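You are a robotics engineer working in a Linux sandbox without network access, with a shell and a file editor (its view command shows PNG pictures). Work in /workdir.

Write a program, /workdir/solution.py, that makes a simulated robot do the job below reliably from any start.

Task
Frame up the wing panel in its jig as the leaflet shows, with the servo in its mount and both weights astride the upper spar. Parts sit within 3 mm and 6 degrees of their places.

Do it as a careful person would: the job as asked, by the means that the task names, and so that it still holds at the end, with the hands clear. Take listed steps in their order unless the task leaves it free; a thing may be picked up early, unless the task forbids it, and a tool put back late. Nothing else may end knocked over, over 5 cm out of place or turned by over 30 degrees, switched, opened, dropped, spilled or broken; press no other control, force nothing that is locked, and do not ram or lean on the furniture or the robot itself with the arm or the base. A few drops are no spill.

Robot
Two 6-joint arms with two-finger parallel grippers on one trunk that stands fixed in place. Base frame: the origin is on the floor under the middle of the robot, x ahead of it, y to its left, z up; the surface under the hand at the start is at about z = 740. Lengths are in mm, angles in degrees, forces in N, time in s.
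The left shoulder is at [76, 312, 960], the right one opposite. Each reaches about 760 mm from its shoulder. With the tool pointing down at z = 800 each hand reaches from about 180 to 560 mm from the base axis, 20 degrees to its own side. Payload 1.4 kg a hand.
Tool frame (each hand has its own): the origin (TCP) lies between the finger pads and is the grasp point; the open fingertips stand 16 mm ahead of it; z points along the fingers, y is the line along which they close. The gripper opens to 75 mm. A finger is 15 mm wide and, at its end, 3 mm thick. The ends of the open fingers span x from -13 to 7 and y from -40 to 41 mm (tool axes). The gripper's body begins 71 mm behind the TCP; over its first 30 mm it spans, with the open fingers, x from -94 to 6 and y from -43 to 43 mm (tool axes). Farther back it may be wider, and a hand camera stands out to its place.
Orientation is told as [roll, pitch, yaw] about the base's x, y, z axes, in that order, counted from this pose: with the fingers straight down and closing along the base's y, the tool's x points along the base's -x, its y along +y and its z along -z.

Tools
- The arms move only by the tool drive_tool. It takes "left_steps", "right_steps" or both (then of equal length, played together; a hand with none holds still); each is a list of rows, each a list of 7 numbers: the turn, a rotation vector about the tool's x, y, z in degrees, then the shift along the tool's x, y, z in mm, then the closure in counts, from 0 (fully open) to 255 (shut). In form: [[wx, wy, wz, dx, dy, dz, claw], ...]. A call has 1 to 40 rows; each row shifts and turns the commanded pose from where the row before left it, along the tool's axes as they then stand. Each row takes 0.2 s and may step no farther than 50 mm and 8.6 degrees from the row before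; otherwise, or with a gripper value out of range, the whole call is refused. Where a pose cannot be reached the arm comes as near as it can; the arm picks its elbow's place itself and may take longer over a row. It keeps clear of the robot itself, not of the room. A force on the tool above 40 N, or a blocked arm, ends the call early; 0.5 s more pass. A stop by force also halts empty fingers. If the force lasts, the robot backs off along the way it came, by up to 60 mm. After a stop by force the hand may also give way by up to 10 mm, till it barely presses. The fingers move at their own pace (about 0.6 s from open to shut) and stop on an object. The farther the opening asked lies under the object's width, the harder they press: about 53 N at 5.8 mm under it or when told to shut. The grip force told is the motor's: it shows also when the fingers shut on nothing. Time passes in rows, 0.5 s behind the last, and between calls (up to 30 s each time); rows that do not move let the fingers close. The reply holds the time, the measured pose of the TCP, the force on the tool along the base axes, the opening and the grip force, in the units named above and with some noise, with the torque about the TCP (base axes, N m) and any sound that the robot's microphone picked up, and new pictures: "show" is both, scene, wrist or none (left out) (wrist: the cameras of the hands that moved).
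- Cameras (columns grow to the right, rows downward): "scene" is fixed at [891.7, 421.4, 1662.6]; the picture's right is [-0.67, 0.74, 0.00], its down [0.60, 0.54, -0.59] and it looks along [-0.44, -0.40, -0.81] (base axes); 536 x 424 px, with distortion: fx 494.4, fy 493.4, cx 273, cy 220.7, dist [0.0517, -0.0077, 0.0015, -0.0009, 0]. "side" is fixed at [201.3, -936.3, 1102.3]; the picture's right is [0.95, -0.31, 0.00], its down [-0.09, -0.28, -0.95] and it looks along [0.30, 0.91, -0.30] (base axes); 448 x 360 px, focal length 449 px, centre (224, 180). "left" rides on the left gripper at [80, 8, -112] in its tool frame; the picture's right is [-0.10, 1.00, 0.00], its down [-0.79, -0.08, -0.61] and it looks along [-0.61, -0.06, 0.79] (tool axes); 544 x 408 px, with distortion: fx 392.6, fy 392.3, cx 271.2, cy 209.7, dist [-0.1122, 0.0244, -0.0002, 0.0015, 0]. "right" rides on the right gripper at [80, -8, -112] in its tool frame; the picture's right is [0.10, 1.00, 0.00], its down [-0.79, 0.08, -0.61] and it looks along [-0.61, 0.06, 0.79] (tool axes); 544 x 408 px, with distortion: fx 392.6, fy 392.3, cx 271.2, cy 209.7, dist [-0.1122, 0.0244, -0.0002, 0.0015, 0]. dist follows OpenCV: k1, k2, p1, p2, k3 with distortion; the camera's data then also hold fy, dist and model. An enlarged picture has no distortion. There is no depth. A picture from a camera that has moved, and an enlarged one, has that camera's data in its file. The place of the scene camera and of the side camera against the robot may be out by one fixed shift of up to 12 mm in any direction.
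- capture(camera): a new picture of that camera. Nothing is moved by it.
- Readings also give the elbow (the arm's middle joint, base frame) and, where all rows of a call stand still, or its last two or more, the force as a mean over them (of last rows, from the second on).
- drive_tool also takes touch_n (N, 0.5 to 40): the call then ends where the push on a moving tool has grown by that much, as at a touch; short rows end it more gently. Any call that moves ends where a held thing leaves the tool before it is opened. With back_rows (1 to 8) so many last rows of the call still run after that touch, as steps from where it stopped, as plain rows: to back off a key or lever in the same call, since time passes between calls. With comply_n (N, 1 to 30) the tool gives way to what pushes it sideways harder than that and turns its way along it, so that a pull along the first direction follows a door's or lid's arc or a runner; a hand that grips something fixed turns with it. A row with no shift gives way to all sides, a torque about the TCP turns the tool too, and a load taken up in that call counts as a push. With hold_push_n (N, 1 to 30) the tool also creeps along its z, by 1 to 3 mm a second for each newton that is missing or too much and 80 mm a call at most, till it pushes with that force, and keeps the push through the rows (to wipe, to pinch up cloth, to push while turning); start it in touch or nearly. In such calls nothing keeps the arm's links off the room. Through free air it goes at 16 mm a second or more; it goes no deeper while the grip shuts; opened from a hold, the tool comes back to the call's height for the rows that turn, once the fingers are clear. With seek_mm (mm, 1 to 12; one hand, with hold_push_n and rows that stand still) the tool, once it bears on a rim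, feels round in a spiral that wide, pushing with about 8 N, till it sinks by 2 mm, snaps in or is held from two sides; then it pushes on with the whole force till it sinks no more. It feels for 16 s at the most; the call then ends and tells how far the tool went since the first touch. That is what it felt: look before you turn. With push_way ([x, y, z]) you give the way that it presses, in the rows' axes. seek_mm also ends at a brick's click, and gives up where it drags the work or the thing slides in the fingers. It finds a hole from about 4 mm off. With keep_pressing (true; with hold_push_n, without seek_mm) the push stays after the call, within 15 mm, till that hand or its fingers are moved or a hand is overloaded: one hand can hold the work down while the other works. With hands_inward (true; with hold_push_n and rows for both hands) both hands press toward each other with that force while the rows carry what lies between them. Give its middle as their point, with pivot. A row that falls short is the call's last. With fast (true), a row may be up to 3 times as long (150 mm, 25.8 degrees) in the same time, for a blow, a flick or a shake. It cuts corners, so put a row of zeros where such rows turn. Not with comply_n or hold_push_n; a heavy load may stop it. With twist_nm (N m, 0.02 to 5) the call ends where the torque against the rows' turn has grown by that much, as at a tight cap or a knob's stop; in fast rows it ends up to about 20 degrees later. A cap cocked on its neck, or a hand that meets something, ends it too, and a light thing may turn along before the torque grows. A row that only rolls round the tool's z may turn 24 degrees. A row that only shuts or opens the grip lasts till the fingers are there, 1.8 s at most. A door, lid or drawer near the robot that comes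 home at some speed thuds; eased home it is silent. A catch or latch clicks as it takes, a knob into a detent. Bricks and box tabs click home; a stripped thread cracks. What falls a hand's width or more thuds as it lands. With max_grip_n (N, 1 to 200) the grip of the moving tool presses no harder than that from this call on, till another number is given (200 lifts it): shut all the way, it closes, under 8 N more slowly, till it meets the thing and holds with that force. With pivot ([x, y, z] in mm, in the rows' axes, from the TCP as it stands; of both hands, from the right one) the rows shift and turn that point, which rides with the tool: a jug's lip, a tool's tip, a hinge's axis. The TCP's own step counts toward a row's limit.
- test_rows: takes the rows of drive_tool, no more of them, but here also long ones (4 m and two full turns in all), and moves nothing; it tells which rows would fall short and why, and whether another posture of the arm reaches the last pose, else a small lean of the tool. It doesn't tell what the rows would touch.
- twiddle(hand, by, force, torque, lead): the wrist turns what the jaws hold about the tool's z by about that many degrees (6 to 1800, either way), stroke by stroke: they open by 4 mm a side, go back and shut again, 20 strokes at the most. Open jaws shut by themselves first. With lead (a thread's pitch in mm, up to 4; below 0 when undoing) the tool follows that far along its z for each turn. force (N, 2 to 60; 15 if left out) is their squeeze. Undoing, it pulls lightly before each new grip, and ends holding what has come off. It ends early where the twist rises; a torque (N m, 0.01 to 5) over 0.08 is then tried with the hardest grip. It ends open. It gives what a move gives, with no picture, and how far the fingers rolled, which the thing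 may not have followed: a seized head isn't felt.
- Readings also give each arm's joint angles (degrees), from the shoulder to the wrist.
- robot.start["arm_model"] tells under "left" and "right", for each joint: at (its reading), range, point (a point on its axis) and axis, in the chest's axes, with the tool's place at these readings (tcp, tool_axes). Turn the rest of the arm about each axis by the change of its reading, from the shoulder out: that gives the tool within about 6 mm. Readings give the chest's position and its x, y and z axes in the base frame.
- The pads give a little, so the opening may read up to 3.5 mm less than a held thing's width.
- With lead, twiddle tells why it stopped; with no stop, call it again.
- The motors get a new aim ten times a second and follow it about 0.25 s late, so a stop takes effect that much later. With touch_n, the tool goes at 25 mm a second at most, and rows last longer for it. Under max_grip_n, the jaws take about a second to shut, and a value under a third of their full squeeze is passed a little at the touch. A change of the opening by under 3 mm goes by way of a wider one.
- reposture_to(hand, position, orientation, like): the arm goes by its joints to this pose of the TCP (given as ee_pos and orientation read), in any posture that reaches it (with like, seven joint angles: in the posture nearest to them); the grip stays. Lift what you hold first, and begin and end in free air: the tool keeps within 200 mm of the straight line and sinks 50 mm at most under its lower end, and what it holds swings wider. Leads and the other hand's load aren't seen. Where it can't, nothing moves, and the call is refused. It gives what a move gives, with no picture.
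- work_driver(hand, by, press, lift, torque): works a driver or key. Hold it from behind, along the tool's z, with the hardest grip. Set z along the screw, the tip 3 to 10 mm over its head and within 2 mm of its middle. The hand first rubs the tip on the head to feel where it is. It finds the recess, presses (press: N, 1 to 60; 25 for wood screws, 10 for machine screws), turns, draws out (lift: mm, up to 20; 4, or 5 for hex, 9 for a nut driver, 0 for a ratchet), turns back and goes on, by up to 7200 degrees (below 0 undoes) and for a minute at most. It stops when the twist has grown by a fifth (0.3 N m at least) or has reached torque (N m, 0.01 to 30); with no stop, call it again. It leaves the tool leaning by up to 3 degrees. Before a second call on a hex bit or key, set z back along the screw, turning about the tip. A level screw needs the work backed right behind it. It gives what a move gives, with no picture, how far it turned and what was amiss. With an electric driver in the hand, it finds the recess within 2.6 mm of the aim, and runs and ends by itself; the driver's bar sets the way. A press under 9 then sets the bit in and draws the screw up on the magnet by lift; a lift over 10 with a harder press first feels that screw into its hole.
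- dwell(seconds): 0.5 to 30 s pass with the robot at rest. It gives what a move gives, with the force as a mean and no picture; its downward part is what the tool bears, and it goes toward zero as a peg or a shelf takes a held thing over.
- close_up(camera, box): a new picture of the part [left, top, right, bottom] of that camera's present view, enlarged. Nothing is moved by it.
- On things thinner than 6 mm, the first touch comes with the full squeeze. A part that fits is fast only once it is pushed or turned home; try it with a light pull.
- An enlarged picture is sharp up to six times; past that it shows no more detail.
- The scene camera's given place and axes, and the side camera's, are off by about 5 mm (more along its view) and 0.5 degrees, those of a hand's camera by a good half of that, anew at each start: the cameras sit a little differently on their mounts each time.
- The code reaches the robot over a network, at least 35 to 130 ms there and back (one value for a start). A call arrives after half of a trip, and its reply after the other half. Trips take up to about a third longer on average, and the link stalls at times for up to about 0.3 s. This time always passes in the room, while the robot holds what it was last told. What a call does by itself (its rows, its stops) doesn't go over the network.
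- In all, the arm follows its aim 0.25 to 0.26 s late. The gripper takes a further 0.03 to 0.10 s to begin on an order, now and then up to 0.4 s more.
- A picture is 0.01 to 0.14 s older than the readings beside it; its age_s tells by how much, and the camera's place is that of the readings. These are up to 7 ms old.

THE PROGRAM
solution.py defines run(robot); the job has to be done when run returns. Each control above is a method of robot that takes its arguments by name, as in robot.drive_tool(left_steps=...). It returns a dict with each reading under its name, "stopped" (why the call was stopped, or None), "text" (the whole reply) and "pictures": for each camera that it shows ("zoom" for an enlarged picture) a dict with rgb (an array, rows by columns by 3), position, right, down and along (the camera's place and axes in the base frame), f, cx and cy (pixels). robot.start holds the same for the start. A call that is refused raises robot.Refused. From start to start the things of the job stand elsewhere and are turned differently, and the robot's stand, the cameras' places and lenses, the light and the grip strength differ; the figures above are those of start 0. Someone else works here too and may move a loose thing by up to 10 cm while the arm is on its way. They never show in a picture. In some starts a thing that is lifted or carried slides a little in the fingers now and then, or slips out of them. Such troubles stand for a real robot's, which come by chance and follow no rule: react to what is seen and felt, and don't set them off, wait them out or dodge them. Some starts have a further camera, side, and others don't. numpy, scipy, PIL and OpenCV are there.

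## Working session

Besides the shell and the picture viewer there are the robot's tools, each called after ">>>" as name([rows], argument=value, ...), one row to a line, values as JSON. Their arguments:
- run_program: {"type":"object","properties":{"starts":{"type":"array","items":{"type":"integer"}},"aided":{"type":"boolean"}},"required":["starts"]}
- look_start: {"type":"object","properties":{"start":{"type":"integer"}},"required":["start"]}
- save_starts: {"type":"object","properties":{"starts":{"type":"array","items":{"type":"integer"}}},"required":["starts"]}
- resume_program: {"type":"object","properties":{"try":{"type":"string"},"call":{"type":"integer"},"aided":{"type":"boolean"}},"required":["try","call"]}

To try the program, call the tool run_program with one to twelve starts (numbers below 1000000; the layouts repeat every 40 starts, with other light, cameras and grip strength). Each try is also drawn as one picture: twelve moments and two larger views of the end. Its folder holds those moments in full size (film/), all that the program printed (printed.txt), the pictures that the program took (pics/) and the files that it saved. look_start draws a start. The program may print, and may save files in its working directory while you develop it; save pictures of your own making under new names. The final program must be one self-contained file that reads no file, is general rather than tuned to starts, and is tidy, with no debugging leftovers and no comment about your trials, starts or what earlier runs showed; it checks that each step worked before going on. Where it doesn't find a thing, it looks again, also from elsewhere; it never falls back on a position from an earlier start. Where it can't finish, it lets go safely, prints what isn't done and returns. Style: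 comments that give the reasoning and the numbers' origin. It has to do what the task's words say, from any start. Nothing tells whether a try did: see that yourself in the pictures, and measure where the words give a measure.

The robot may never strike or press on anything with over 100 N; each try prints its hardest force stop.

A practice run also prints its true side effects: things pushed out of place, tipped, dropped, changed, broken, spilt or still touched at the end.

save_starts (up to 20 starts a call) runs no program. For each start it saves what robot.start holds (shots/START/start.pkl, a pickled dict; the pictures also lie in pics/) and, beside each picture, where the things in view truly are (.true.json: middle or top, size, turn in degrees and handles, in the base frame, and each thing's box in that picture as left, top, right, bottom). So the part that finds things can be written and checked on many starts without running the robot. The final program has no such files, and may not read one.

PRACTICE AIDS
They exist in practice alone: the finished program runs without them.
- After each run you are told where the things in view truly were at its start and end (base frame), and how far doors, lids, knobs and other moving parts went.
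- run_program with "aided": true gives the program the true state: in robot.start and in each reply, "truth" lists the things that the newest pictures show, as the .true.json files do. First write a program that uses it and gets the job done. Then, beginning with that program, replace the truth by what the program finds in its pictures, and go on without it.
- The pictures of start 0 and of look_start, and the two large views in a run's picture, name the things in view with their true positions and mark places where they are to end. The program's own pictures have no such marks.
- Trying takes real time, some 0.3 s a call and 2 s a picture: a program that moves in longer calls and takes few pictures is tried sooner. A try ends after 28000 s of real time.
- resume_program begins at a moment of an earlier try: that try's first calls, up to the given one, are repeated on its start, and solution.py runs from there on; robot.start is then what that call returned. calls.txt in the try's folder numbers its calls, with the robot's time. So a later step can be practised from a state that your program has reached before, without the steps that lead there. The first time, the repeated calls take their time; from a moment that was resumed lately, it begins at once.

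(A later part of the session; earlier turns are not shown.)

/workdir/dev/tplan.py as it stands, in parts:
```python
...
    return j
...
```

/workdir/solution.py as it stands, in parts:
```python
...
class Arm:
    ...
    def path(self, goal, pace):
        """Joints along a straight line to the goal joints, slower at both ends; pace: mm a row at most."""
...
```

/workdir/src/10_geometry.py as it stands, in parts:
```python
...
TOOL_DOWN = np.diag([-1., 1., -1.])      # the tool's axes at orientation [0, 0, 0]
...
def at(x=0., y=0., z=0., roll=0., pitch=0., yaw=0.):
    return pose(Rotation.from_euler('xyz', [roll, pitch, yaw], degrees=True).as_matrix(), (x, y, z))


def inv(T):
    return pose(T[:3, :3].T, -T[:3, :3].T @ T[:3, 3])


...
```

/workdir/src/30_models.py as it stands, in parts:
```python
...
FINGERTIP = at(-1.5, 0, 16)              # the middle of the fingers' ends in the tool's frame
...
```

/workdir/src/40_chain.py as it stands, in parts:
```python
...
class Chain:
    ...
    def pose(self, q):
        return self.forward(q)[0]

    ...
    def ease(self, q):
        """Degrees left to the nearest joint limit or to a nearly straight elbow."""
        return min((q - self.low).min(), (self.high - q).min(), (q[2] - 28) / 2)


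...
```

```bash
            seen, knows_fingers = 0, False
            for x, y, z, yaw in looks:
                if seen < 2 or not knows_fingers:
                    self.take_turn(arm).travel(at(x, y, z, 0, -15, yaw) @ pose(TOOL_DOWN), 36)
                    knows_fingers = knows_fingers or self.learn_from_fingers(arm)
                    seen += self.look(arm).sees_jig
            if not seen or not knows_fingers:
                raise Trouble(f'the {arm.side} camera could not be matched to the jig and the fingers')

E
cat > src/65_finding.py <<'E'

# ======================================================================================
# Finding parts: first in the racks, else by colour anywhere on the bench.
# ======================================================================================

NEAR_STRIP = [(-165, y, MAT_Z) for y in (110, 330, -110, -330)] + [(-20, 500, MAT_Z)]      # where small parts tend to lie
ELSEWHERE = [(-30, y, MAT_Z) for y in (-530, -690, -310, 0, 310)] + [(110, y, MAT_Z) for y in (-520, -200, 200, 480)]


def hue_masks(view):
    """Which pixels pass each colour test; the limits lie midway between the paints' measured hues."""
    red, blue, light = view.hues()
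    around = cv2.medianBlur(np.clip(light, 0, 255).astype(np.uint8), 2 * int(view.f / 9) + 1)
    masks = dict(red=(red > .5) & (blue > -.3), brass=(blue < -.6) & (red < .45), wood=red - blue > .2)
    bright = cv2.dilate((masks['red'] | masks['brass']).astype(np.uint8), np.ones((9, 9))) > 0      # these cast shadows
    masks['dark'] = (light < .55 * np.maximum(around, np.median(light))) & (abs(red) < .2) & (abs(blue) < .25) & ~bright
    return masks


def footprint(points):
    """The convex outline of points on a level, anticlockwise."""
    return cv2.convexHull(points[:, :2].astype(np.float32))[:, 0].astype(float)


class Finder(Cell):
    def __init__(self, robot):
        super().__init__(robot)
        self.leads = []                    # (hue, point, area) of patches that have not been looked into

    def patches(self, shot, hue, backdrop):
        """(points on the level just over the mat, area in mm2) of each patch of a hue that nothing known explains."""
        known = ~np.isin(backdrop.paint, [PAINT[paint] for paint in ('unknown', 'mat', 'plate')])
        if hue == 'dark':
            known |= backdrop.paint == PAINT['plate']
        mask = hue_masks(shot.view)[hue] & (cv2.dilate(known.astype(np.uint8), np.ones((5, 5))) == 0)
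        mask = cv2.morphologyEx(mask.astype(np.uint8), cv2.MORPH_OPEN, np.ones((3, 3)))
        size = 2 * int(shot.view.f / 150) + 1
        found = []
        for pixels in blobs(cv2.morphologyEx(mask, cv2.MORPH_CLOSE, np.ones((size, size))), 30):
            points = shot.ground(pixels, MAT_Z + 7)
            depth = apply(inv(shot.T), points)[:, 2]
            area = (depth ** 3).sum() / shot.view.f ** 2 / (shot.T[2, 3] - MAT_Z - 7)
            x, y, _ = points.mean(0)
            if 50 < area < 15000 and TABLE_X[0] < x < TABLE_X[1] and TABLE_Y[0] < y < TABLE_Y[1]:
                found.append((points[::len(points) // 300 + 1], area))
        return found

    def guesses(self, shot, kind, points, area):
        """Poses, best first, in which the part's outline would cover a patch."""
        centre = points.mean(0)
        axis = np.linalg.svd(points[:, :2] - centre[:2], full_matrices=False)[2][0]
        ring = np.array([(np.cos(a), np.sin(a), 0) for a in np.arange(12) * 30 * DEG])
        heights = self.relief(centre).under(centre + 16 * ring)
        tilts = [np.eye(3)]
        if np.ptp(heights) > 6 and isinstance(kind, Block):      # it may lean on an edge, such as the mat's
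            downhill = -(heights - heights.mean()) @ ring
            tilts += [turn(np.cross(UP, downhill) / max(np.linalg.norm(downhill), 1e-9) * a * DEG) for a in (15, 30)]
        slope = np.degrees(np.arctan2(axis[1], axis[0]))
        yaws = range(0, 360, 15) if isinstance(kind, Block) else slope + np.arange(0, 360, 90)
        spots, scored = kind.solid.corners - kind.middle, []
        for R in [lean @ (at(yaw=yaw) @ rest)[:3, :3] for rest in kind.RESTS for lean in tilts
                  for yaw in yaws[:len(yaws) // (1 + kind.reversible)]]:
            middle = shot.ground(shot.pixels(centre), np.median(heights) - (spots @ R[2]).min())
            outline = footprint(shot.ground(shot.pixels(middle + spots @ R.T), centre[2]))
            sides = (np.roll(outline, -1, 0) - outline)[:, ::-1] * (1, -1)
            size = cv2.contourArea(outline.astype(np.float32))
            along, reach = points[:, :2] @ axis, outline @ axis
            # A patch may be cut short or joined to another, so the part may lie at either end of it.
            ends = along.min() - reach.min(), along.max() - reach.max()
            for shift in (np.mean(ends), *(ends if abs(ends[0] - ends[1]) > 12 else ())):
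                inside = (((points[:, None, :2] - outline - shift * axis) * sides).sum(2) < 0).all(1).mean() * area
                T = pose(R, middle + np.r_[shift * axis, 0]) @ at(*-kind.middle)
                scored.append((inside / (area + size - inside), T))
        return [T for _, T in sorted(scored, key=lambda item: -item[0])]

    def identify(self, shot, thing, near):
        """Fits the part to the patch nearest to a point."""
        kind, backdrop = thing.kind, self.backdrop(shot)
        patches = [patch for patch in self.patches(shot, kind.hue, backdrop) if patch[1] > 150]
        if not patches:
            return False
        points, area = min(patches, key=lambda patch: np.linalg.norm(patch[0] - near, axis=1).min() - patch[1] / 50)
        # The outline gives the direction to the part better than the distance.
        ray = points.mean(0) - shot.T[:3, 3]
        tried, sightings = [], []
        for T in self.guesses(shot, kind, points, area):
            if len(tried) < kind.GUESSES and all(gap(T, other)[0] > 8 or gap(T, other)[1] > 20 for other in tried):
                tried.append(T)
                cov, way = carried(at(*kind.middle), kind.GUESSED), T[:3, :3].T @ ray / np.linalg.norm(ray)
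                cov[3:, 3:] += np.outer(way, way) * 6 ** 2
                rough = track(backdrop, kind.solid, inv(shot.T) @ T, cov)
                sightings.append(track(backdrop, kind.solid, rough.T, cov / 9))
        best = max(sightings, key=Sighting.merit)
        if best.good(.6, 60):
            thing.T = shot.T @ best.T
        return best.good(.6, 60)

    def inspect(self, thing, lead):
        """Looks closely at a patch, from a second side if need be."""
        _, point, _, slope = lead
        for side in range(2):
            if isinstance(thing.kind, Strip):      # the strip is to run across the picture
                across = (slope - 90 + 90) % 180 - 90
                yaws = [across + turn_by for turn_by in (0, 180, -180, 20, -20)]
                shot = self.look_at(point, 300, 1, yaws, (-10, -30)[side])
            else:
                yaws = (0, 30, -30, 60, -60, 90, -90) if side == 0 else (75, -75, 100, -100, 50, -50)
                shot = self.look_at(point, 220, 2.2 if isinstance(thing.kind, Block) else 1.3, yaws)
            if self.identify(shot, thing, point):
                return True
        return False

    def survey(self, point):
        """Notes the unexplained patches round a point."""
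        shot = self.look_at(point, 380, lean=0)
        backdrop = self.backdrop(shot)
        for hue in {thing.kind.hue for thing in self.things if thing.T is None}:
            for points, area in self.patches(shot, hue, backdrop):
                x, y = np.linalg.svd(points[:, :2] - points[:, :2].mean(0), full_matrices=False)[2][0]
                self.leads.append((hue, points.mean(0), area, np.degrees(np.arctan2(y, x))))

    def follow_leads(self, thing, least):
        """Looks into the patches of the part's hue that have at least this share of its size, largest first."""
        kind = thing.kind
        sides = np.sort(kind.size)
        fitting = [lead for lead in self.leads if lead[0] == kind.hue
                   and least * sides[0] * sides[2] < lead[2] < 5 * sides[1] * sides[2]]
        for lead in sorted(fitting, key=lambda lead: -lead[2]):
            if any(lead is other for other in self.leads):
                found = self.inspect(thing, lead)
                merged = found and lead[2] > 2.3 * sides[1] * sides[2]      # two weights side by side
                self.leads = [other for other in self.leads if merged or other[0] != kind.hue
                              or np.linalg.norm(other[1] - lead[1]) > 25]
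                if found:
                    return True
        return False

    def find(self, thing):
        """Searches the bench, beginning where the part was last seen."""
        spots = NEAR_STRIP + ELSEWHERE if isinstance(thing.kind, Block) else ELSEWHERE + NEAR_STRIP
        if thing.last_seen is not None:
            x, y, _ = thing.last_seen
            spots = [(x + ahead, y, MAT_Z) for ahead in (20, -70, 110)] + sorted(spots, key=lambda spot: abs(spot[1] - y))
            self.leads = []
        for spot in [None] + spots:
            try:
                if spot is not None:
                    self.survey(spot)
                if self.follow_leads(thing, .6):
                    return
            except Trouble as trouble:
                print(trouble)
        if not self.follow_leads(thing, .1):
            raise Missing(f'the {thing.kind.name} was not found')

    def stock_ribs(self):
        """Tells the ribs in their rack apart by colour."""
        ribs = [Thing(BALSA_RIB, at(RACK_X, y, MAT_Z)) for y in RACK_SLOTS]
        self.things += ribs
        unsure = list(ribs)
        for yaws in (-25, 0, 25), (25, 45, 0), (-50, -70):
            if unsure:
                shot = self.look_at((20, np.mean([rib.T[1, 3] for rib in unsure]), 0), 270, yaws=yaws)
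                red, blue, _ = shot.view.hues()
                for rib in list(unsure):
                    backdrop = self.backdrop(shot, rib)
                    own = Drawing(shot.view, [(rib.kind.solid, inv(shot.T) @ rib.T)], backdrop.up, backdrop).face
                    own = cv2.erode((own != backdrop.face).astype(np.uint8), np.ones((3, 3))) > 0
                    if own.sum() > 150 and np.median((red - blue)[own]) > .15:
                        rib.kind = min((BALSA_RIB, BROWN_RIB, ORANGE_RIB),
                                       key=lambda kind: abs(kind.redness - np.median(red[own])))
                        unsure.remove(rib)
        self.things = [thing for thing in self.things if thing not in unsure]

    def stock_strips(self):
        """Tries each kind of strip on each lane of their rack."""
        shot = self.look_at((-120, np.mean(LANES), 0), 270)
        backdrop = self.backdrop(shot)
        for y in LANES:
            T = at(LANE_X, y, LANE_Z, yaw=90)
            tries = [(self.sight(shot, backdrop, kind, T, [kind.LYING]), kind)
                     for kind in (SPRUCE_SPAR, CARBON_SPAR, LEADING_EDGE, TRAILING_EDGE)]
            sighting, kind = max(tries, key=lambda item: item[0].share * item[0].good())
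            if sighting.good():
                self.things.append(Thing(kind, sighting.T))

    def take_stock(self):
        self.stock_ribs()
        self.stock_strips()
        for kind, count in KIT.items():
            self.things += [Thing(kind) for _ in range(count - sum(thing.kind is kind for thing in self.things))]

E
cat > src/70_planning.py <<'E'

# ======================================================================================
# Planning: which hand grips where, and where a part is set down in between if it must be.
# ======================================================================================

class Place:
    """A pose for a part.  rise: how far over it the part is lined up, 3 mm clear of what guides it in."""

    def __init__(self, T, rise, tolerance=.3):
        self.T, self.rise, self.tolerance = T, rise, tolerance

    def ways(self, kind):
        return [self, Place(self.T @ at(yaw=180), self.rise, self.tolerance)] if kind.reversible else [self]

    def holds(self, thing):
        """Whether the part sits here, with a third of the allowed 3 mm and 6 degrees to spare."""
        kind = thing.kind
        for way in self.ways(kind):
            misses = apply(thing.T, kind.corners) - apply(way.T, kind.corners)
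            if np.linalg.norm(misses.mean(0)) < 2 and abs(misses[:, 2]).max() < 2.5 and gap(thing.T, way.T)[1] < 4:
                return True
        return False


class Station:
    """What it costs each hand to hold a part with each grasp at one pose."""

    def __init__(self, relief, kind, T, taking):
        self.relief, self.kind, self.T, self.taking = relief, kind, T, taking
        self.rooms, self.eases = {}, {}

    def room(self, grasp):
        """The cost of the fingers' nearness to other things, and by how much they can open."""
        if grasp not in self.rooms:
            tool = self.T @ grasp.tool
            self.rooms[grasp] = np.inf, 0.
            if tool[2, 2] < -np.cos(50 * DEG) and abs(tool[2, 1]) < np.sin(38 * DEG):
                def clear(spare, margin):
                    points = FINGER_POINTS + np.sign(FINGER_POINTS) * (0, (grasp.width + spare) / 2, 0)
                    return self.relief.clearance(apply(tool, points), margin) > .9
                if clear(-.6, 0):
                    spares = self.kind.SPARES if self.taking else (8., 5.)
                    spare = next((spare for spare in spares if clear(spare, 1.5)), None)
                    cost = 4 + 6 * self.taking if spare is None else 3 * (1 - spare / spares[0])
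                    self.rooms[grasp] = cost + 2 * (not clear(0, 1.5)), spare or spares[-1]
        return self.rooms[grasp]

    def ease(self, arm, grasp):
        """The cost of nearness to the arm's limits, there and at the height of travel."""
        if (arm, grasp) not in self.eases:
            tool = self.T @ grasp.tool
            ease = arm.ease(tool) if arm.headroom(tool, -np.inf) >= 0 else -9
            if ease > 1:
                ease = min(ease, arm.ease(shifted(tool, UP * (SAFE_Z + 10 - min(self.T[2, 3], 20)))) + 3)
            self.eases[arm, grasp] = 12 / (ease + 1) if ease > 1 else np.inf
        return self.eases[arm, grasp]


class Move:
    def __init__(self, cost=np.inf, arm=None, grasp=None, start=None, end=None, place=None):
        self.cost, self.arm, self.grasp, self.place = cost, arm, grasp, place
        if grasp is not None:
            self.opening, self.parting = (grasp.width + station.room(grasp)[1] for station in (start, end))


class Planner(Finder):
    def best_move(self, start, end, place):
        best = Move()
        for grasp in start.kind.grasps:
            if grasp.cost < best.cost and start.room(grasp)[0] < np.inf:
                cost = grasp.cost + start.room(grasp)[0] + end.room(grasp)[0]
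                for arm in self.arms:
                    if cost < best.cost and cost + end.ease(arm, grasp) < best.cost:
                        total = cost + end.ease(arm, grasp) + start.ease(arm, grasp)
                        if total < best.cost:
                            best = Move(total, arm, grasp, start, end, place)
        return best

    def stopovers(self, thing):
        """Free places where a part can stand between two grasps."""
        if isinstance(thing.kind, Rib):
            places = ([Place(at(0, y, 0), 11) for y in SLOTS[1:-1]]
                      + [Place(at(RACK_X, y, MAT_Z), 11) for y in RACK_SLOTS[:4]])
        elif isinstance(thing.kind, Strip):
            places = [Place(at(LANE_X, y, LANE_Z, yaw=yaw), 6, 1) for y in LANES[1:5] for yaw in (90, -90)]
        else:
            places = [Place(at(-150, y, MAT_Z, yaw=yaw), 7, 1.5) for y in sorted(range(-150, 320, 45), key=abs)
                      for yaw in (0, 180, 90, -90, 45, -45, 135, -135)]
        others = [other for other in self.things if other.T is not None and other is not thing
                  and not (isinstance(thing.kind, Rib) and isinstance(other.kind, Strip))]
        berth = 55 if isinstance(thing.kind, Block) else 15
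        return [place for place in places if gap(place.T, thing.T) > (10, 0) or gap(place.T, thing.T)[1] > 20
                if all(np.linalg.norm(apply(other.T, other.kind.outline)[:, :2] - place.T[:2, 3], axis=1).min() > berth
                       and np.linalg.norm(other.T[:2, 3] - place.T[:2, 3]) > berth for other in others)]

    def plan(self, thing, place):
        """The next move toward a place: direct if that is easy, else by way of a stopover."""
        kind, T = thing.kind, thing.T
        lowest = apply(T, kind.solid.corners)[:, 2].min()
        for level in MAT_Z, TABLE_Z:       # far from the jig the height is seen a few mm wrong
            if abs(lowest - level) < 6:
                T = shifted(T, UP * (level - lowest))
        start = Station(self.relief(T[:3, 3], thing), kind, T, True)
        relief = self.relief(place.T[:3, 3], thing)
        ends = [(Station(relief, kind, way.T, False), way) for way in place.ways(kind)]
        best = min((self.best_move(start, *end) for end in ends), key=lambda move: move.cost)
        cheapest, reliefs = best.cost, {}
        for stop in self.stopovers(thing):
            if cheapest < 12:
                break
            key = tuple(stop.T[:2, 3])
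            reliefs[key] = reliefs.get(key) or self.relief(stop.T[:3, 3], thing)
            onward = min(self.best_move(Station(reliefs[key], kind, stop.T, True), *end).cost for end in ends)
            if onward + 3 < cheapest:
                first = self.best_move(start, Station(reliefs[key], kind, stop.T, False), stop)
                if first.cost + onward + 3 < cheapest:
                    best, cheapest = first, first.cost + onward + 3
                    best.final = False
        if best.grasp is None:
            raise Missing(f'no hand can grip the {kind.name} where it lies')
        return best

E
cat > src/80_handling.py <<'E'

# ======================================================================================
# Picking up and putting in.
# ======================================================================================

class Handler(Planner):
    def pick(self, thing, move):
        arm, grasp, kind, planned = self.take_turn(move.arm), move.grasp, thing.kind, thing.T
        tips = np.array([apply(FINGERTIP, (x, y * move.opening / 2, 0)) for x in (-7, 7) for y in (-1, 1)])
        rise = apply(thing.T, kind.solid.corners)[:, 2].max() + 10 - apply(thing.T @ grasp.tool, tips)[:, 2].min()
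        arm.travel(shifted(thing.T @ grasp.tool, rise * UP), move.opening)
        for height, allowed in (rise, 6), (0, 3):
            for _ in range(3):
                if not self.locate(self.look(arm), thing):
                    thing.lose()
                    raise Trouble(f'the {kind.name} is not where it was')
                if gap(thing.T, planned)[0] > 15 or gap(thing.T, planned)[1] > 10:
                    raise Trouble(f'the {kind.name} has moved')
                tool = shifted(thing.T @ grasp.tool, height * UP)
                off = gap(arm.tool(), tool)[0]
                if off > (1.5 if height else 1):
                    arm.slide(tool, 2)
                if off < allowed:
                    break
            if height:
                arm.slide(thing.T @ grasp.tool, 2.5)
        # The pads will square the part up and centre it; the rest of the miss stays.
        nominal = grasp.tool @ FINGERTIP
        miss = to_twist(inv(nominal) @ inv(thing.T) @ arm.tool() @ FINGERTIP) * (0, 1, 0, 1, 0, 1)
        arm.grip()
        if not grasp.width - 4.5 < arm.opening < grasp.width + 2:
            arm.release(move.opening)
            raise Trouble(f'the fingers closed to {arm.opening:.1f} mm on the {kind.name}')
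        thing.T = thing.gripped = FINGERTIP @ inv(nominal @ from_twist(miss))
        thing.holder, arm.load = arm, thing
        arm.slide(shifted(arm.tool(), 14 * UP), 2.5, free=False)

    def line_up(self, arm, T, tolerance):
        """Brings the held part to a pose by sight."""
        thing = arm.load
        for _ in range(5):
            if not self.watch_load(self.look(arm)):
                raise Trouble(f'the {thing.kind.name} is not seen in the fingers')
            tool = T @ inv(thing.T)
            if gap(arm.tool(), tool)[0] > 3:
                arm.slide(tool, 2)
            elif arm.settle(tool, apply(thing.T, thing.kind.corners), thing.kind.WEIGHTS, tolerance) < 2.5 * tolerance:
                return

    def seat(self, arm, T):
        """Lowers the held part straight down, and wiggles it if it stays high; True if it is home."""
        thing = arm.load
        home = (T @ inv(thing.T))[2, 3]
        # The arm gives 0.45 N a millimetre: 3 mm press lightly, and a load's own weight comes on top.
        pressed = shifted(arm.tool(), UP * (home - arm.tool()[2, 3] - 3 - 22 * thing.kind.kg))
        arm.slide(pressed, 2, free=False)
        for size in 1.5, 3:
            if arm.tool()[2, 3] < home + 1.2:
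                break
            path = [arm.joints_for(pressed, arm.q)]
            for x, y, yaw in (1, 0, 0), (-1, 0, 0), (0, 1, .3), (0, -1, -.3), (0, 0, 0):
                turned = pose(at(yaw=yaw * size)[:3, :3] @ pressed[:3, :3], pressed[:3, 3])
                path += arm.line(path[-1], shifted(turned, (x * size, y * size, 0)), 1.5)
            arm.follow(path, free=False)
        return arm.tool()[2, 3] < home + 1.2

    def let_go(self, arm, opening):
        thing = arm.load
        thing.T, thing.holder = thing.where(), None
        arm.release(opening)
        arm.slide(shifted(arm.tool(), 22 * UP), 2.5)

    def put(self, move):
        arm, place = move.arm, move.place
        thing, high = arm.load, max(place.rise + 5, 33 - place.T[2, 3])      # the fences are 26 mm high
        arm.travel(shifted(place.T, high * UP) @ inv(thing.T))
        self.line_up(arm, shifted(place.T, high * UP), max(place.tolerance, 1))
        for _ in range(5):
            arm.slide(shifted(place.T, place.rise * UP) @ inv(thing.T), 2.5)
            self.line_up(arm, shifted(place.T, place.rise * UP), place.tolerance)
            if self.seat(arm, place.T):
                break
            arm.slide(shifted(arm.tool(), (place.rise + 3) * UP), 2.5, free=False)
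        else:
            self.seat(arm, place.T)
        self.let_go(arm, move.parting)

    def check(self, thing, arm=None):
        """Looks at where a part has come to lie."""
        for again in False, True:
            if isinstance(thing.kind, Strip):
                shot = self.look_at(thing.middle(), 275, yaws=(0, 15, -15), lean=-25 if again else -10)
            elif again or arm is None:
                shot = self.look_at(thing.middle(), 220, 1.4, (35, -35, 60, -60, 0))
            else:
                arm.slide(shifted(arm.tool(), 12 * UP), 6, min(thing.kind.size[:2]) + 30)
                shot = self.look(arm)
            if self.locate(shot, thing):
                return
        thing.lose()

E
cat > src/90_job.py <<'E'

# ======================================================================================
# The job, in the leaflet's order.
# ======================================================================================

def rib_steps(kind, slots):
    """Far slots come first, so that the near ones are still free for handing a rib from one arm to the other."""
    return [(f'{kind.name} in slot {slot}', kind, Place(at(0, SLOTS[slot - 1], 0), 11)) for slot in slots]


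STEPS = [('lower spar', SPRUCE_SPAR, Place(at(SPAR_X, 0, 0), 9)),
         *rib_steps(BROWN_RIB, (1, 2)), *rib_steps(ORANGE_RIB, (6, 5)), *rib_steps(BALSA_RIB, (9, 8, 7, 4, 3)),
         # Its rounded nose finds the stops, so it is aimed a little toward them.
         ('leading edge', LEADING_EDGE, Place(at(-82, 0, 0), 16)),
         ('trailing edge', TRAILING_EDGE, Place(at(88.5, 0, 0), 11)),
         ('front carbon spar', CARBON_SPAR, Place(at(CARBON_X[0], 0, NOTCH_FLOORS[CARBON_X[0]]), 10.5)),
         ('rear carbon spar', CARBON_SPAR, Place(at(CARBON_X[1], 0, NOTCH_FLOORS[CARBON_X[1]]), 10)),
         ('upper spar', SPRUCE_SPAR, Place(at(SPAR_X, 0, NOTCH_FLOORS[SPAR_X]), 11)),
         ('servo mount', MOUNT, Place(at(RECESS_X, -19, 10), 12.5)),
         ('servo', SERVO, Place(at(RECESS_X, -19, 5.7), 18.5)),
         ('weight by the root', WEIGHT, Place(at(SPAR_X, 95, 18), 13)),
         ('weight by the tip', WEIGHT, Place(at(SPAR_X, -133, 18), 13))]


class Job(Handler):
    def push_out(self, thing):
        """Pushes the trailing edge down the ribs' tails until it drops in between them and the stops.

        Its place lies too far out for an upright tool, and nothing there would guide it in from above.
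        """
        start = apply(thing.T, thing.kind.corners)[:, 0].min() - 6
        for arm, y, lean in [(arm, y, lean) for lean in (-30, -40) for y in (-19, 19) for arm in self.arms[::-1]]:
            # The open fingers stand in two gaps between ribs and push with their far corners.
            first, last = (at(x, y, 10.5, pitch=lean) @ pose(TOOL_DOWN) @ at(6.5) @ inv(FINGERTIP) for x in (start, 78))
            if arm.ease(last) > 3:
                self.take_turn(arm).travel(shifted(first, 30 * UP), 73)
                self.look(arm)
                arm.slide(shifted(first, 27 * UP))
                arm.slide(first)
                self.look(arm)
                arm.slide(first)
                arm.slide(last, 1.5, free=False)
                arm.slide(shifted(last, (-10, 0, 3)), free=False)
                thing.T = at(88.5, 0, 0)
                return
        raise Missing('no hand reaches the trailing edge\'s place')

    def advance(self, thing, place):
        """One move of a part toward its place."""
        if thing.T is None:
            self.find(thing)
        if isinstance(thing.kind, Block):      # its neighbours must be known before the fingers go down
            for other in self.things:
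                if other.T is None and isinstance(other.kind, Block):
                    self.find(other)
        on_tails = Place(at(54, 0, rib_height(41)), 6, .7)
        if thing.kind is TRAILING_EDGE and np.linalg.norm((thing.T[:3, 3] - (65, 0, 10)) / (30, 3, 12)) < 1:
            self.push_out(thing)
            return self.check(thing)
        move = self.plan(thing, on_tails if thing.kind is TRAILING_EDGE else place)
        self.pick(thing, move)
        self.put(move)
        if move.final and thing.kind is not TRAILING_EDGE:
            self.check(thing, move.arm)

    def recover(self):
        """Empties the hands and lifts them."""
        for arm in self.arms:
            if arm.load is not None:
                thing = arm.load
                arm.release(arm.opening + 10)
                thing.lose()
            if not arm.parked:
                arm.slide(arm.raised(arm.tool()), 5)

    def install(self, kind, place):
        spare = [thing for thing in self.things if thing.kind is kind and not thing.placed]
        thing = min(spare, key=lambda t: 1e4 if t.T is None else np.linalg.norm(t.T[:3, 3] - place.T[:3, 3]))
        for _ in range(8):
            try:
                self.advance(thing, place)
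            except Missing:
                raise
            except Trouble as trouble:
                print(trouble)
                self.recover()
            if thing.T is not None and place.holds(thing):
                thing.placed = True
                return
        raise Missing(f'the {kind.name} would not go in')


def run(robot):
    job, done = Job(robot), 0
    try:
        job.find_jig()
        job.take_stock()
        for _, kind, place in STEPS:
            job.install(kind, place)
            done += 1
    except Trouble as trouble:
        print(trouble)
    for arm in job.arms:
        arm.park()
    print('The panel is framed up.' if done == len(STEPS) else 'Not done: ' + ', '.join(step[0] for step in STEPS[done:]))
E
python3 - <<'E'
import os; os.chdir('/workdir')
p='src/35_kinds.py'; s=open(p).read()
s=s.replace('''    LYING = spread([2.5, .2, .5], [1.5, .5, .2])     # its play in a pair of clips
''','''    LYING = spread([2.5, .2, .5], [1.5, .5, .2])     # its play in a pair of clips
    ASKEW = spread([6, 3, 2], [3, 2, 3])             # how far off it may be if it has not gone in
    GUESSED, GUESSES = spread(5, 4), 10              # how far off a guess from its outline is, and how many to try
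''')
s=s.replace("    SPARE = 16.                                      # by how much the fingers open wider to take it","    SPARES = 16., 12., 8.                            # by how much the fingers open wider to take it")
s=s.replace("    SPARE = 16.\n","    SPARES = 16., 12., 8.\n")
s=s.replace("    LYING = spread([.1, .5, .5], [1.5, 1.5, .3])\n","    LYING = spread([.1, .5, .5], [1.5, 1.5, .3])\n    ASKEW = spread([1.2, 6, 1], 3)\n    GUESSED, GUESSES = spread([.5, 2, 1.5], [3, 8, 1]), 6\n")
s=s.replace("    LYING = spread(2.5, 2.)\n","    LYING = spread(1.5, 1.)\n    ASKEW = spread(6, 3.5)\n    GUESSED, GUESSES = spread(7, 2.5), 14\n")
s=s.replace("    def __init__(self, paint):\n","    def __init__(self, paint, redness):\n        self.redness = redness             # log(red / green)\n")
s=s.replace("Rib('balsa'), Rib('brown'), Rib('orange')","Rib('balsa', .1), Rib('brown', .4), Rib('orange', .7)")
s+="KIT = {BALSA_RIB: 5, BROWN_RIB: 2, ORANGE_RIB: 2, SPRUCE_SPAR: 2, CARBON_SPAR: 2, LEADING_EDGE: 1, TRAILING_EDGE: 1,\n       MOUNT: 1, SERVO: 1, WEIGHT: 2}\n\n"
open(p,'w').write(s)
p='src/50_arm.py'; s=open(p).read()
s=s.replace('''    """A step did not go as planned."""
''','''    """A step did not go as planned."""


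class Missing(Trouble):
    """A step cannot be done, so trying again is no use."""
''')
open(p,'w').write(s)
p='src/70_planning.py'; s=open(p).read()
s=s.replace("self.cost, self.arm, self.grasp, self.place = cost, arm, grasp, place","self.cost, self.arm, self.grasp, self.place, self.final = cost, arm, grasp, place, True")
open(p,'w').write(s)
p='src/40_chain.py'; s=open(p).read()
s=s.replace("        self.jig = np.eye(4)               # in the base frame\n","        self.jig = at(470, -85, 766)       # in the base frame; the search begins in the middle of the arms' reach\n")
s=s.replace("3 * DEG, 25, 25, 3, arm","3 * DEG, 50, 60, 2, arm")
open(p,'w').write(s)
E
cat > dev/dv.py <<'E'
import numpy as np, cv2, pickle, glob, json, time, os, sys
np.set_printoptions(precision=2,suppress=True,linewidth=170)
for f in sorted(glob.glob('/workdir/src/*.py')): exec(compile(open(f).read(),f,'exec'),globals())
def overlay(view,edges_list,scale=2):
    im=cv2.resize(view.rgb.astype(np.uint8),None,fx=scale,fy=scale,interpolation=cv2.INTER_CUBIC)[...,::-1].copy()
    for s in edges_list:
        if not hasattr(s,'edges'): continue
        e=s.edges; P=view.project(e.points)
        for p,f in zip(P,s.found):
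            cv2.circle(im,tuple(np.round(((p+.5)*scale-.5)*8).astype(int)),8,(0,255,0) if f else (0,0,255),-1,cv2.LINE_AA,3)
    return im
def sheet(ims,cols,out='/workdir/pics/m.png',scale=1):
    if scale!=1: ims=[cv2.resize(i,None,fx=scale,fy=scale,interpolation=cv2.INTER_AREA) for i in ims]
    h=max(i.shape[0] for i in ims);w=max(i.shape[1] for i in ims)
    W=np.zeros((h*((len(ims)+cols-1)//cols),w*cols,3),np.uint8)
    for k,i in enumerate(ims): W[h*(k//cols):h*(k//cols)+i.shape[0],w*(k%cols):w*(k%cols)+i.shape[1]]=i
    cv2.imwrite(out,W)
class Fake:
    def __init__(s,n): s.start=pickle.load(open(f'/workdir/shots/{n}/start.pkl','rb'))
E
cat > dev/tplan.py <<'E'
import sys; sys.path.insert(0,'/workdir/dev')
from dv import *
order=[BALSA_RIB,ORANGE_RIB,BROWN_RIB,BALSA_RIB,BALSA_RIB,ORANGE_RIB,BALSA_RIB,BROWN_RIB,BALSA_RIB]
def world(x,y):
    j=Job(Fake(0)); j.calibration.jig=at(x,y,766); j.calibration.state[:]=0
    j.things=[Thing(k,at(35,yy,-14)) for k,yy in zip(order,RACK_SLOTS)]+[Thing(k,at(-35,yy,-2,yaw=90)) for k,yy in zip((SPRUCE_SPAR,CARBON_SPAR,SPRUCE_SPAR,CARBON_SPAR,LEADING_EDGE,TRAILING_EDGE),LANES)]
    j.things+=[Thing(MOUNT,at(-180,90,-14,yaw=50)),Thing(SERVO,at(-200,-100,-20,pitch=-90,yaw=10)),Thing(WEIGHT,at(-185,265,-14,yaw=30)),Thing(WEIGHT,at(-26,491,-26,yaw=100))]
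    return j
def describe(m):
    t=m.grasp.tool@FINGERTIP; R=(m.place.T@m.grasp.tool)[:3,:3]@TOOL_DOWN; e=Rotation.from_matrix(R).as_euler('xyz',degrees=True)
    return '%s(%.0f,%.0f,%.1f)p%.0f y%.0f c%.1f%s'%(m.arm.side[0].upper(),*t[:3,3],e[1],e[2],m.cost,'' if m.final else '>%.0f'%m.place.T[1,3])
if __name__=='__main__':
  for x,y in eval(sys.argv[1]):
    j=world(x,y); t0=time.time(); out=[]
    for name,kind,place in STEPS:
        th=min([t for t in j.things if t.kind is kind and not t.placed],key=lambda t:np.linalg.norm(t.T[:3,3]-place.T[:3,3])); o=[]
        for k in range(3):
            try: m=j.plan(th,Place(at(54,0,rib_height(41)),6,.7) if kind is TRAILING_EDGE else place)
            except Trouble as e: o.append('FAIL'); break
            o.append(describe(m)); th.T=m.place.T
            if m.final: break
        th.T=place.T; th.placed=True; out.append(name.replace(' rib in slot','')[:9]+':'+' '.join(o))
    print((x,y),round(time.time()-t0),'s',' | '.join(out))
E
python3 dev/tplan.py "[(517,-160),(517,-10),(417,-110)]"
```

```text
(517, -160) 18 s lower spa:R(0,19,3.0)p-15 y90 c2.2 | brown 1:L(-30,0,23.0)p-30 y0 c9.5 | brown 2:L(-30,0,13.0)p-30 y0 c1.5 | orange 6:R(-30,0,13.0)p-45 y0 c2.2 | orange 5:L(-30,0,13.0)p-45 y0 c2.1>76 R(-30,0,13.0)p-15 y0 c1.1 | balsa 9:R(-30,0,23.0)p-30 y0 c10.1 | balsa 8:R(-30,0,13.0)p-45 y0 c3.9 | balsa 7:L(-30,0,13.0)p-45 y0 c2.1>76 R(-30,0,13.0)p-15 y0 c1.0 | balsa 4:L(-30,0,13.0)p-45 y0 c2.4 | balsa 3:L(-30,0,13.0)p-45 y0 c2.1 | leading e:R(0,-19,3.0)p-15 y-90 c3.3 | trailing :FAIL | front car:R(0,19,-2.0)p-15 y90 c0.9 | rear carb:R(0,19,-2.0)p-15 y90 c1.6 | upper spa:R(0,19,-2.0)p-15 y90 c1.0 | servo mou:R(0,0,6.0)p0 y-90 c2.8 | servo:FAIL | weight by:R(0,1,12.1)p-15 y90 c1.5 | weight by:L(-0,-2,12.4)p-30 y-90 c1.6>-15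 R(0,0,12.0)p0 y-90 c0.7
(517, -10) 23 s lower spa:R(0,19,3.0)p-15 y90 c2.7 | brown 1:L(-30,0,21.0)p-15 y0 c8.3 | brown 2:L(-30,0,13.0)p-15 y0 c1.1 | orange 6:L(-30,0,13.0)p-30 y0 c1.6 | orange 5:L(-30,0,13.0)p-30 y0 c1.4 | balsa 9:L(-30,0,13.0)p-45 y0 c2.1>-76 R(-30,0,21.0)p-15 y0 c8.4 | balsa 8:L(-30,0,13.0)p-45 y0 c2.4 | balsa 7:L(-30,0,13.0)p-45 y0 c2.1 | balsa 4:L(-30,0,13.0)p-30 y0 c1.3 | balsa 3:L(-30,0,13.0)p-15 y0 c1.2 | leading e:FAIL | trailing :FAIL | front car:R(0,19,-2.0)p-15 y90 c1.1 | rear carb:R(0,57,0.0)p-30 y90 c3.3 | upper spa:R(0,19,-2.0)p-15 y90 c1.4 | servo mou:R(0,0,6.1)p-30 y90 c8.7 | servo:FAIL | weight by:L(-0,-1,12.1)p-15 y-90 c1.1 | weight by:L(-0,-2,12.9)p-45 y-90 c3.1
(417, -110) 13 s lower spa:R(0,19,3.0)p-15 y90 c2.0 | brown 1:L(-30,0,21.0)p-15 y0 c8.1 | brown 2:L(-30,0,13.0)p-15 y0 c0.8 | orange 6:R(-30,0,13.0)p-30 y0 c1.8 | orange 5:L(-30,0,13.0)p-30 y0 c1.4 | balsa 9:R(-30,0,23.0)p-30 y0 c9.6 | balsa 8:R(-30,0,13.0)p-45 y0 c3.2 | balsa 7:L(-30,0,13.0)p-45 y0 c2.9 | balsa 4:L(-30,0,13.0)p-15 y0 c1.1 | balsa 3:L(-30,0,13.0)p-15 y0 c0.9 | leading e:R(0,-57,4.5)p0 y-90 c8.0 | trailing :R(0,-19,-2.0)p0 y-90 c1.6 | front car:R(0,19,-2.0)p0 y90 c0.7 | rear carb:R(0,19,-2.0)p0 y90 c0.8 | upper spa:R(0,19,-2.0)p0 y90 c0.7 | servo mou:R(0,0,6.1)p30 y-90 c2.4>-15 R(0,0,6.0)p0 y90 c2.5 | servo:FAIL | weight by:L(-2,0,14.5)p30 y45 c1.8>-15 L(-2,0,14.5)p-30 y-0 c1.7 | weight by:L(-0,-2,12.9)p-45 y-90 c3.0
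```

```bash
cd /workdir; cat > /tmp/t3.py <<'E'
import sys; sys.path.insert(0,'/workdir/dev')
from tplan import *
def best(j,arm,T,yaw,roll=0,ys=(-133,-95,-57,-19,19,57,95)):
    r=[]
    for y in ys:
        for lean in range(-45,46,15):
            tool=T@at(0,y,0,pitch=roll)@at(yaw=yaw)@at(pitch=lean)@pose(TOOL_DOWN)@inv(FINGERTIP)
            r.append((round(arm.ease(tool),1),y,lean))
    return max(r)
for x in (467,517):
  for y in (-160,-110,-60,-10):
    j=world(x,y)
    print((x,y),'LE R',best(j,j.right,at(-82,0,3),-90),'L',best(j,j.left,at(-82,0,3),-90),end=' ')
    for xl in (54,42,10): print('| TE',xl,'R',best(j,j.right,at(xl,0,17),-90),'L',best(j,j.left,at(xl,0,17),-90),'R+',best(j,j.right,at(xl,0,17),90),end=' ')
    print()
j=world(517,-10)
for yy in (-370,-414):
  for y in (-133,-95,-57,-19,57): print(yy,y,[round(j.right.ease(at(-35,yy,0,yaw=90)@at(0,y,0)@at(yaw=-90)@at(pitch=l)@pose(TOOL_DOWN)@inv(FINGERTIP))) for l in range(-45,46,15)],[round(j.right.ease(at(-82,0,3)@at(0,y,0)@at(yaw=-90)@at(pitch=l)@pose(TOOL_DOWN)@inv(FINGERTIP))) for l in range(-45,46,15)])
E
python3 /tmp/t3.py
```

```text
(467, -160) LE R (np.float64(43.7), -95, 30) L (np.float64(38.4), 95, -45) | TE 54 R (np.float64(24.2), 19, 45) L (np.float64(14.0), 95, -45) R+ (np.float64(24.7), 19, -45) | TE 42 R (np.float64(26.7), 19, 45) L (np.float64(17.1), 95, -45) R+ (np.float64(27.1), 19, -45) | TE 10 R (np.float64(31.1), -19, 45) L (np.float64(24.0), 95, -45) R+ (np.float64(33.0), 19, -45) 
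(467, -110) LE R (np.float64(43.6), -95, 45) L (np.float64(42.3), 95, -45) | TE 54 R (np.float64(24.6), -19, 45) L (np.float64(19.2), 95, -45) R+ (np.float64(24.7), -19, -45) | TE 42 R (np.float64(26.5), -57, 30) L (np.float64(21.9), 95, -45) R+ (np.float64(27.1), -19, -45) | TE 10 R (np.float64(31.7), -57, 45) L (np.float64(28.1), 95, -45) R+ (np.float64(33.0), -19, -45) 
(467, -60) LE R (np.float64(40.7), -133, 45) L (np.float64(45.1), 95, -45) | TE 54 R (np.float64(24.2), -95, 30) L (np.float64(22.4), 95, -45) R+ (np.float64(24.6), -57, -45) | TE 42 R (np.float64(26.2), -95, 45) L (np.float64(24.9), 95, -45) R+ (np.float64(27.1), -57, -45) | TE 10 R (np.float64(31.3), -133, 30) L (np.float64(31.0), 95, -45) R+ (np.float64(33.0), -57, -45) 
(467, -10) LE R (np.float64(28.5), -133, 45) L (np.float64(46.3), 95, -45) | TE 54 R (np.float64(24.1), -133, 45) L (np.float64(24.2), 95, -45) R+ (np.float64(24.6), -133, -45) | TE 42 R (np.float64(26.6), -133, 45) L (np.float64(26.7), 95, -45) R+ (np.float64(27.1), -133, -45) | TE 10 R (np.float64(28.4), -133, 45) L (np.float64(32.6), 95, -45) R+ (np.float64(33.0), -133, -45) 
(517, -160) LE R (np.float64(36.9), -133, 15) L (np.float64(31.4), 95, -45) | TE 54 R (np.float64(12.6), 95, 45) L (-9.0, 95, 45) R+ (np.float64(11.6), 19, -45) | TE 42 R (np.float64(16.0), 57, 45) L (-9.0, 95, 45) R+ (np.float64(15.4), 19, -45) | TE 10 R (np.float64(23.0), 19, 30) L (np.float64(12.2), 95, -45) R+ (np.float64(23.4), 19, -45) 
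(517, -110) LE R (np.float64(37.1), -133, 30) L (np.float64(35.3), 95, -45) | TE 54 R (np.float64(12.5), 57, 45) L (np.float64(1.4), 95, -45) R+ (np.float64(11.6), -19, -45) | TE 42 R (np.float64(16.1), 19, 45) L (np.float64(7.7), 95, -45) R+ (np.float64(15.4), -19, -45) | TE 10 R (np.float64(23.3), -19, 45) L (np.float64(17.7), 95, -45) R+ (np.float64(23.4), -19, -45) 
(517, -60) LE R (np.float64(37.2), -133, 45) L (np.float64(38.0), 95, -45) | TE 54 R (np.float64(12.6), -19, 45) L (np.float64(8.1), 95, -45) R+ (np.float64(11.6), -57, -45) | TE 42 R (np.float64(16.3), -19, 45) L (np.float64(12.4), 95, -45) R+ (np.float64(15.4), -57, -45) | TE 10 R (np.float64(23.6), -57, 45) L (np.float64(21.0), 95, -45) R+ (np.float64(23.4), -57, -45) 
(517, -10) LE R (np.float64(28.4), -133, 45) L (np.float64(39.6), 95, -45) | TE 54 R (np.float64(12.6), -57, 45) L (np.float64(10.9), 95, -45) R+ (np.float64(11.5), -133, -45) | TE 42 R (np.float64(16.2), -57, 45) L (np.float64(14.8), 95, -45) R+ (np.float64(15.4), -133, -45) | TE 10 R (np.float64(23.0), -133, 30) L (np.float64(22.9), 95, -45) R+ (np.float64(23.4), -133, -45) 
-370 -133 [34, 22, -9, -9, -9, -9, -9] [-9, -9, 4, 11, 17, 23, 28]
-370 -95 [40, 29, 14, -9, -9, -9, -9] [-9, -9, -9, 6, 12, 16, 20]
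-370 -57 [45, 36, 23, 1, -9, -9, -9] [-9, -9, -9, 1, 6, 10, 12]
-370 -19 [47, 41, 31, 16, -9, -9, -9] [-9, -9, -9, -9, 1, 4, 5]
-370 57 [29, 44, 42, 32, 19, -9, -9] [-9, -9, -9, -9, -9, -9, -9]
-414 -133 [32, 19, -9, -9, -9, -9, -9] [-9, -9, 4, 11, 17, 23, 28]
-414 -95 [38, 27, 11, -9, -9, -9, -9] [-9, -9, -9, 6, 12, 16, 20]
-414 -57 [43, 34, 21, -9, -9, -9, -9] [-9, -9, -9, 1, 6, 10, 12]
-414 -19 [48, 40, 29, 14, -9, -9, -9] [-9, -9, -9, -9, 1, 4, 5]
-414 57 [33, 48, 41, 30, 17, -9, -9] [-9, -9, -9, -9, -9, -9, -9]
```

```bash
cd /workdir; wc -l src/*.py dev/*.py
```

```text
     6 src/00_head.py
    84 src/10_geometry.py
   354 src/20_vision.py
   113 src/30_models.py
    91 src/35_kinds.py
   139 src/40_chain.py
   204 src/50_arm.py
   224 src/60_cell.py
   192 src/65_finding.py
   122 src/70_planning.py
   101 src/80_handling.py
   105 src/90_job.py
    46 dev/alib.py
    19 dev/dv.py
    19 dev/exp_cal.py
    33 dev/exp_dither.py
    78 dev/exp_meas.py
    30 dev/exp_ramp.py
    38 dev/exp_survey.py
    45 dev/fitarm.py
    26 dev/fitarm2.py
    32 dev/fitbench.py
    39 dev/fitfinger.py
    53 dev/fitjig.py
    42 dev/fitrib.py
    28 dev/fitservo.py
    22 dev/fitsmall.py
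    31 dev/fitstrip.py
    25 dev/hyst.py
    20 dev/plan.py
     7 dev/show.py
    23 dev/tplan.py
     2 dev/v0.py
    38 dev/xlib.py
  2431 total
```

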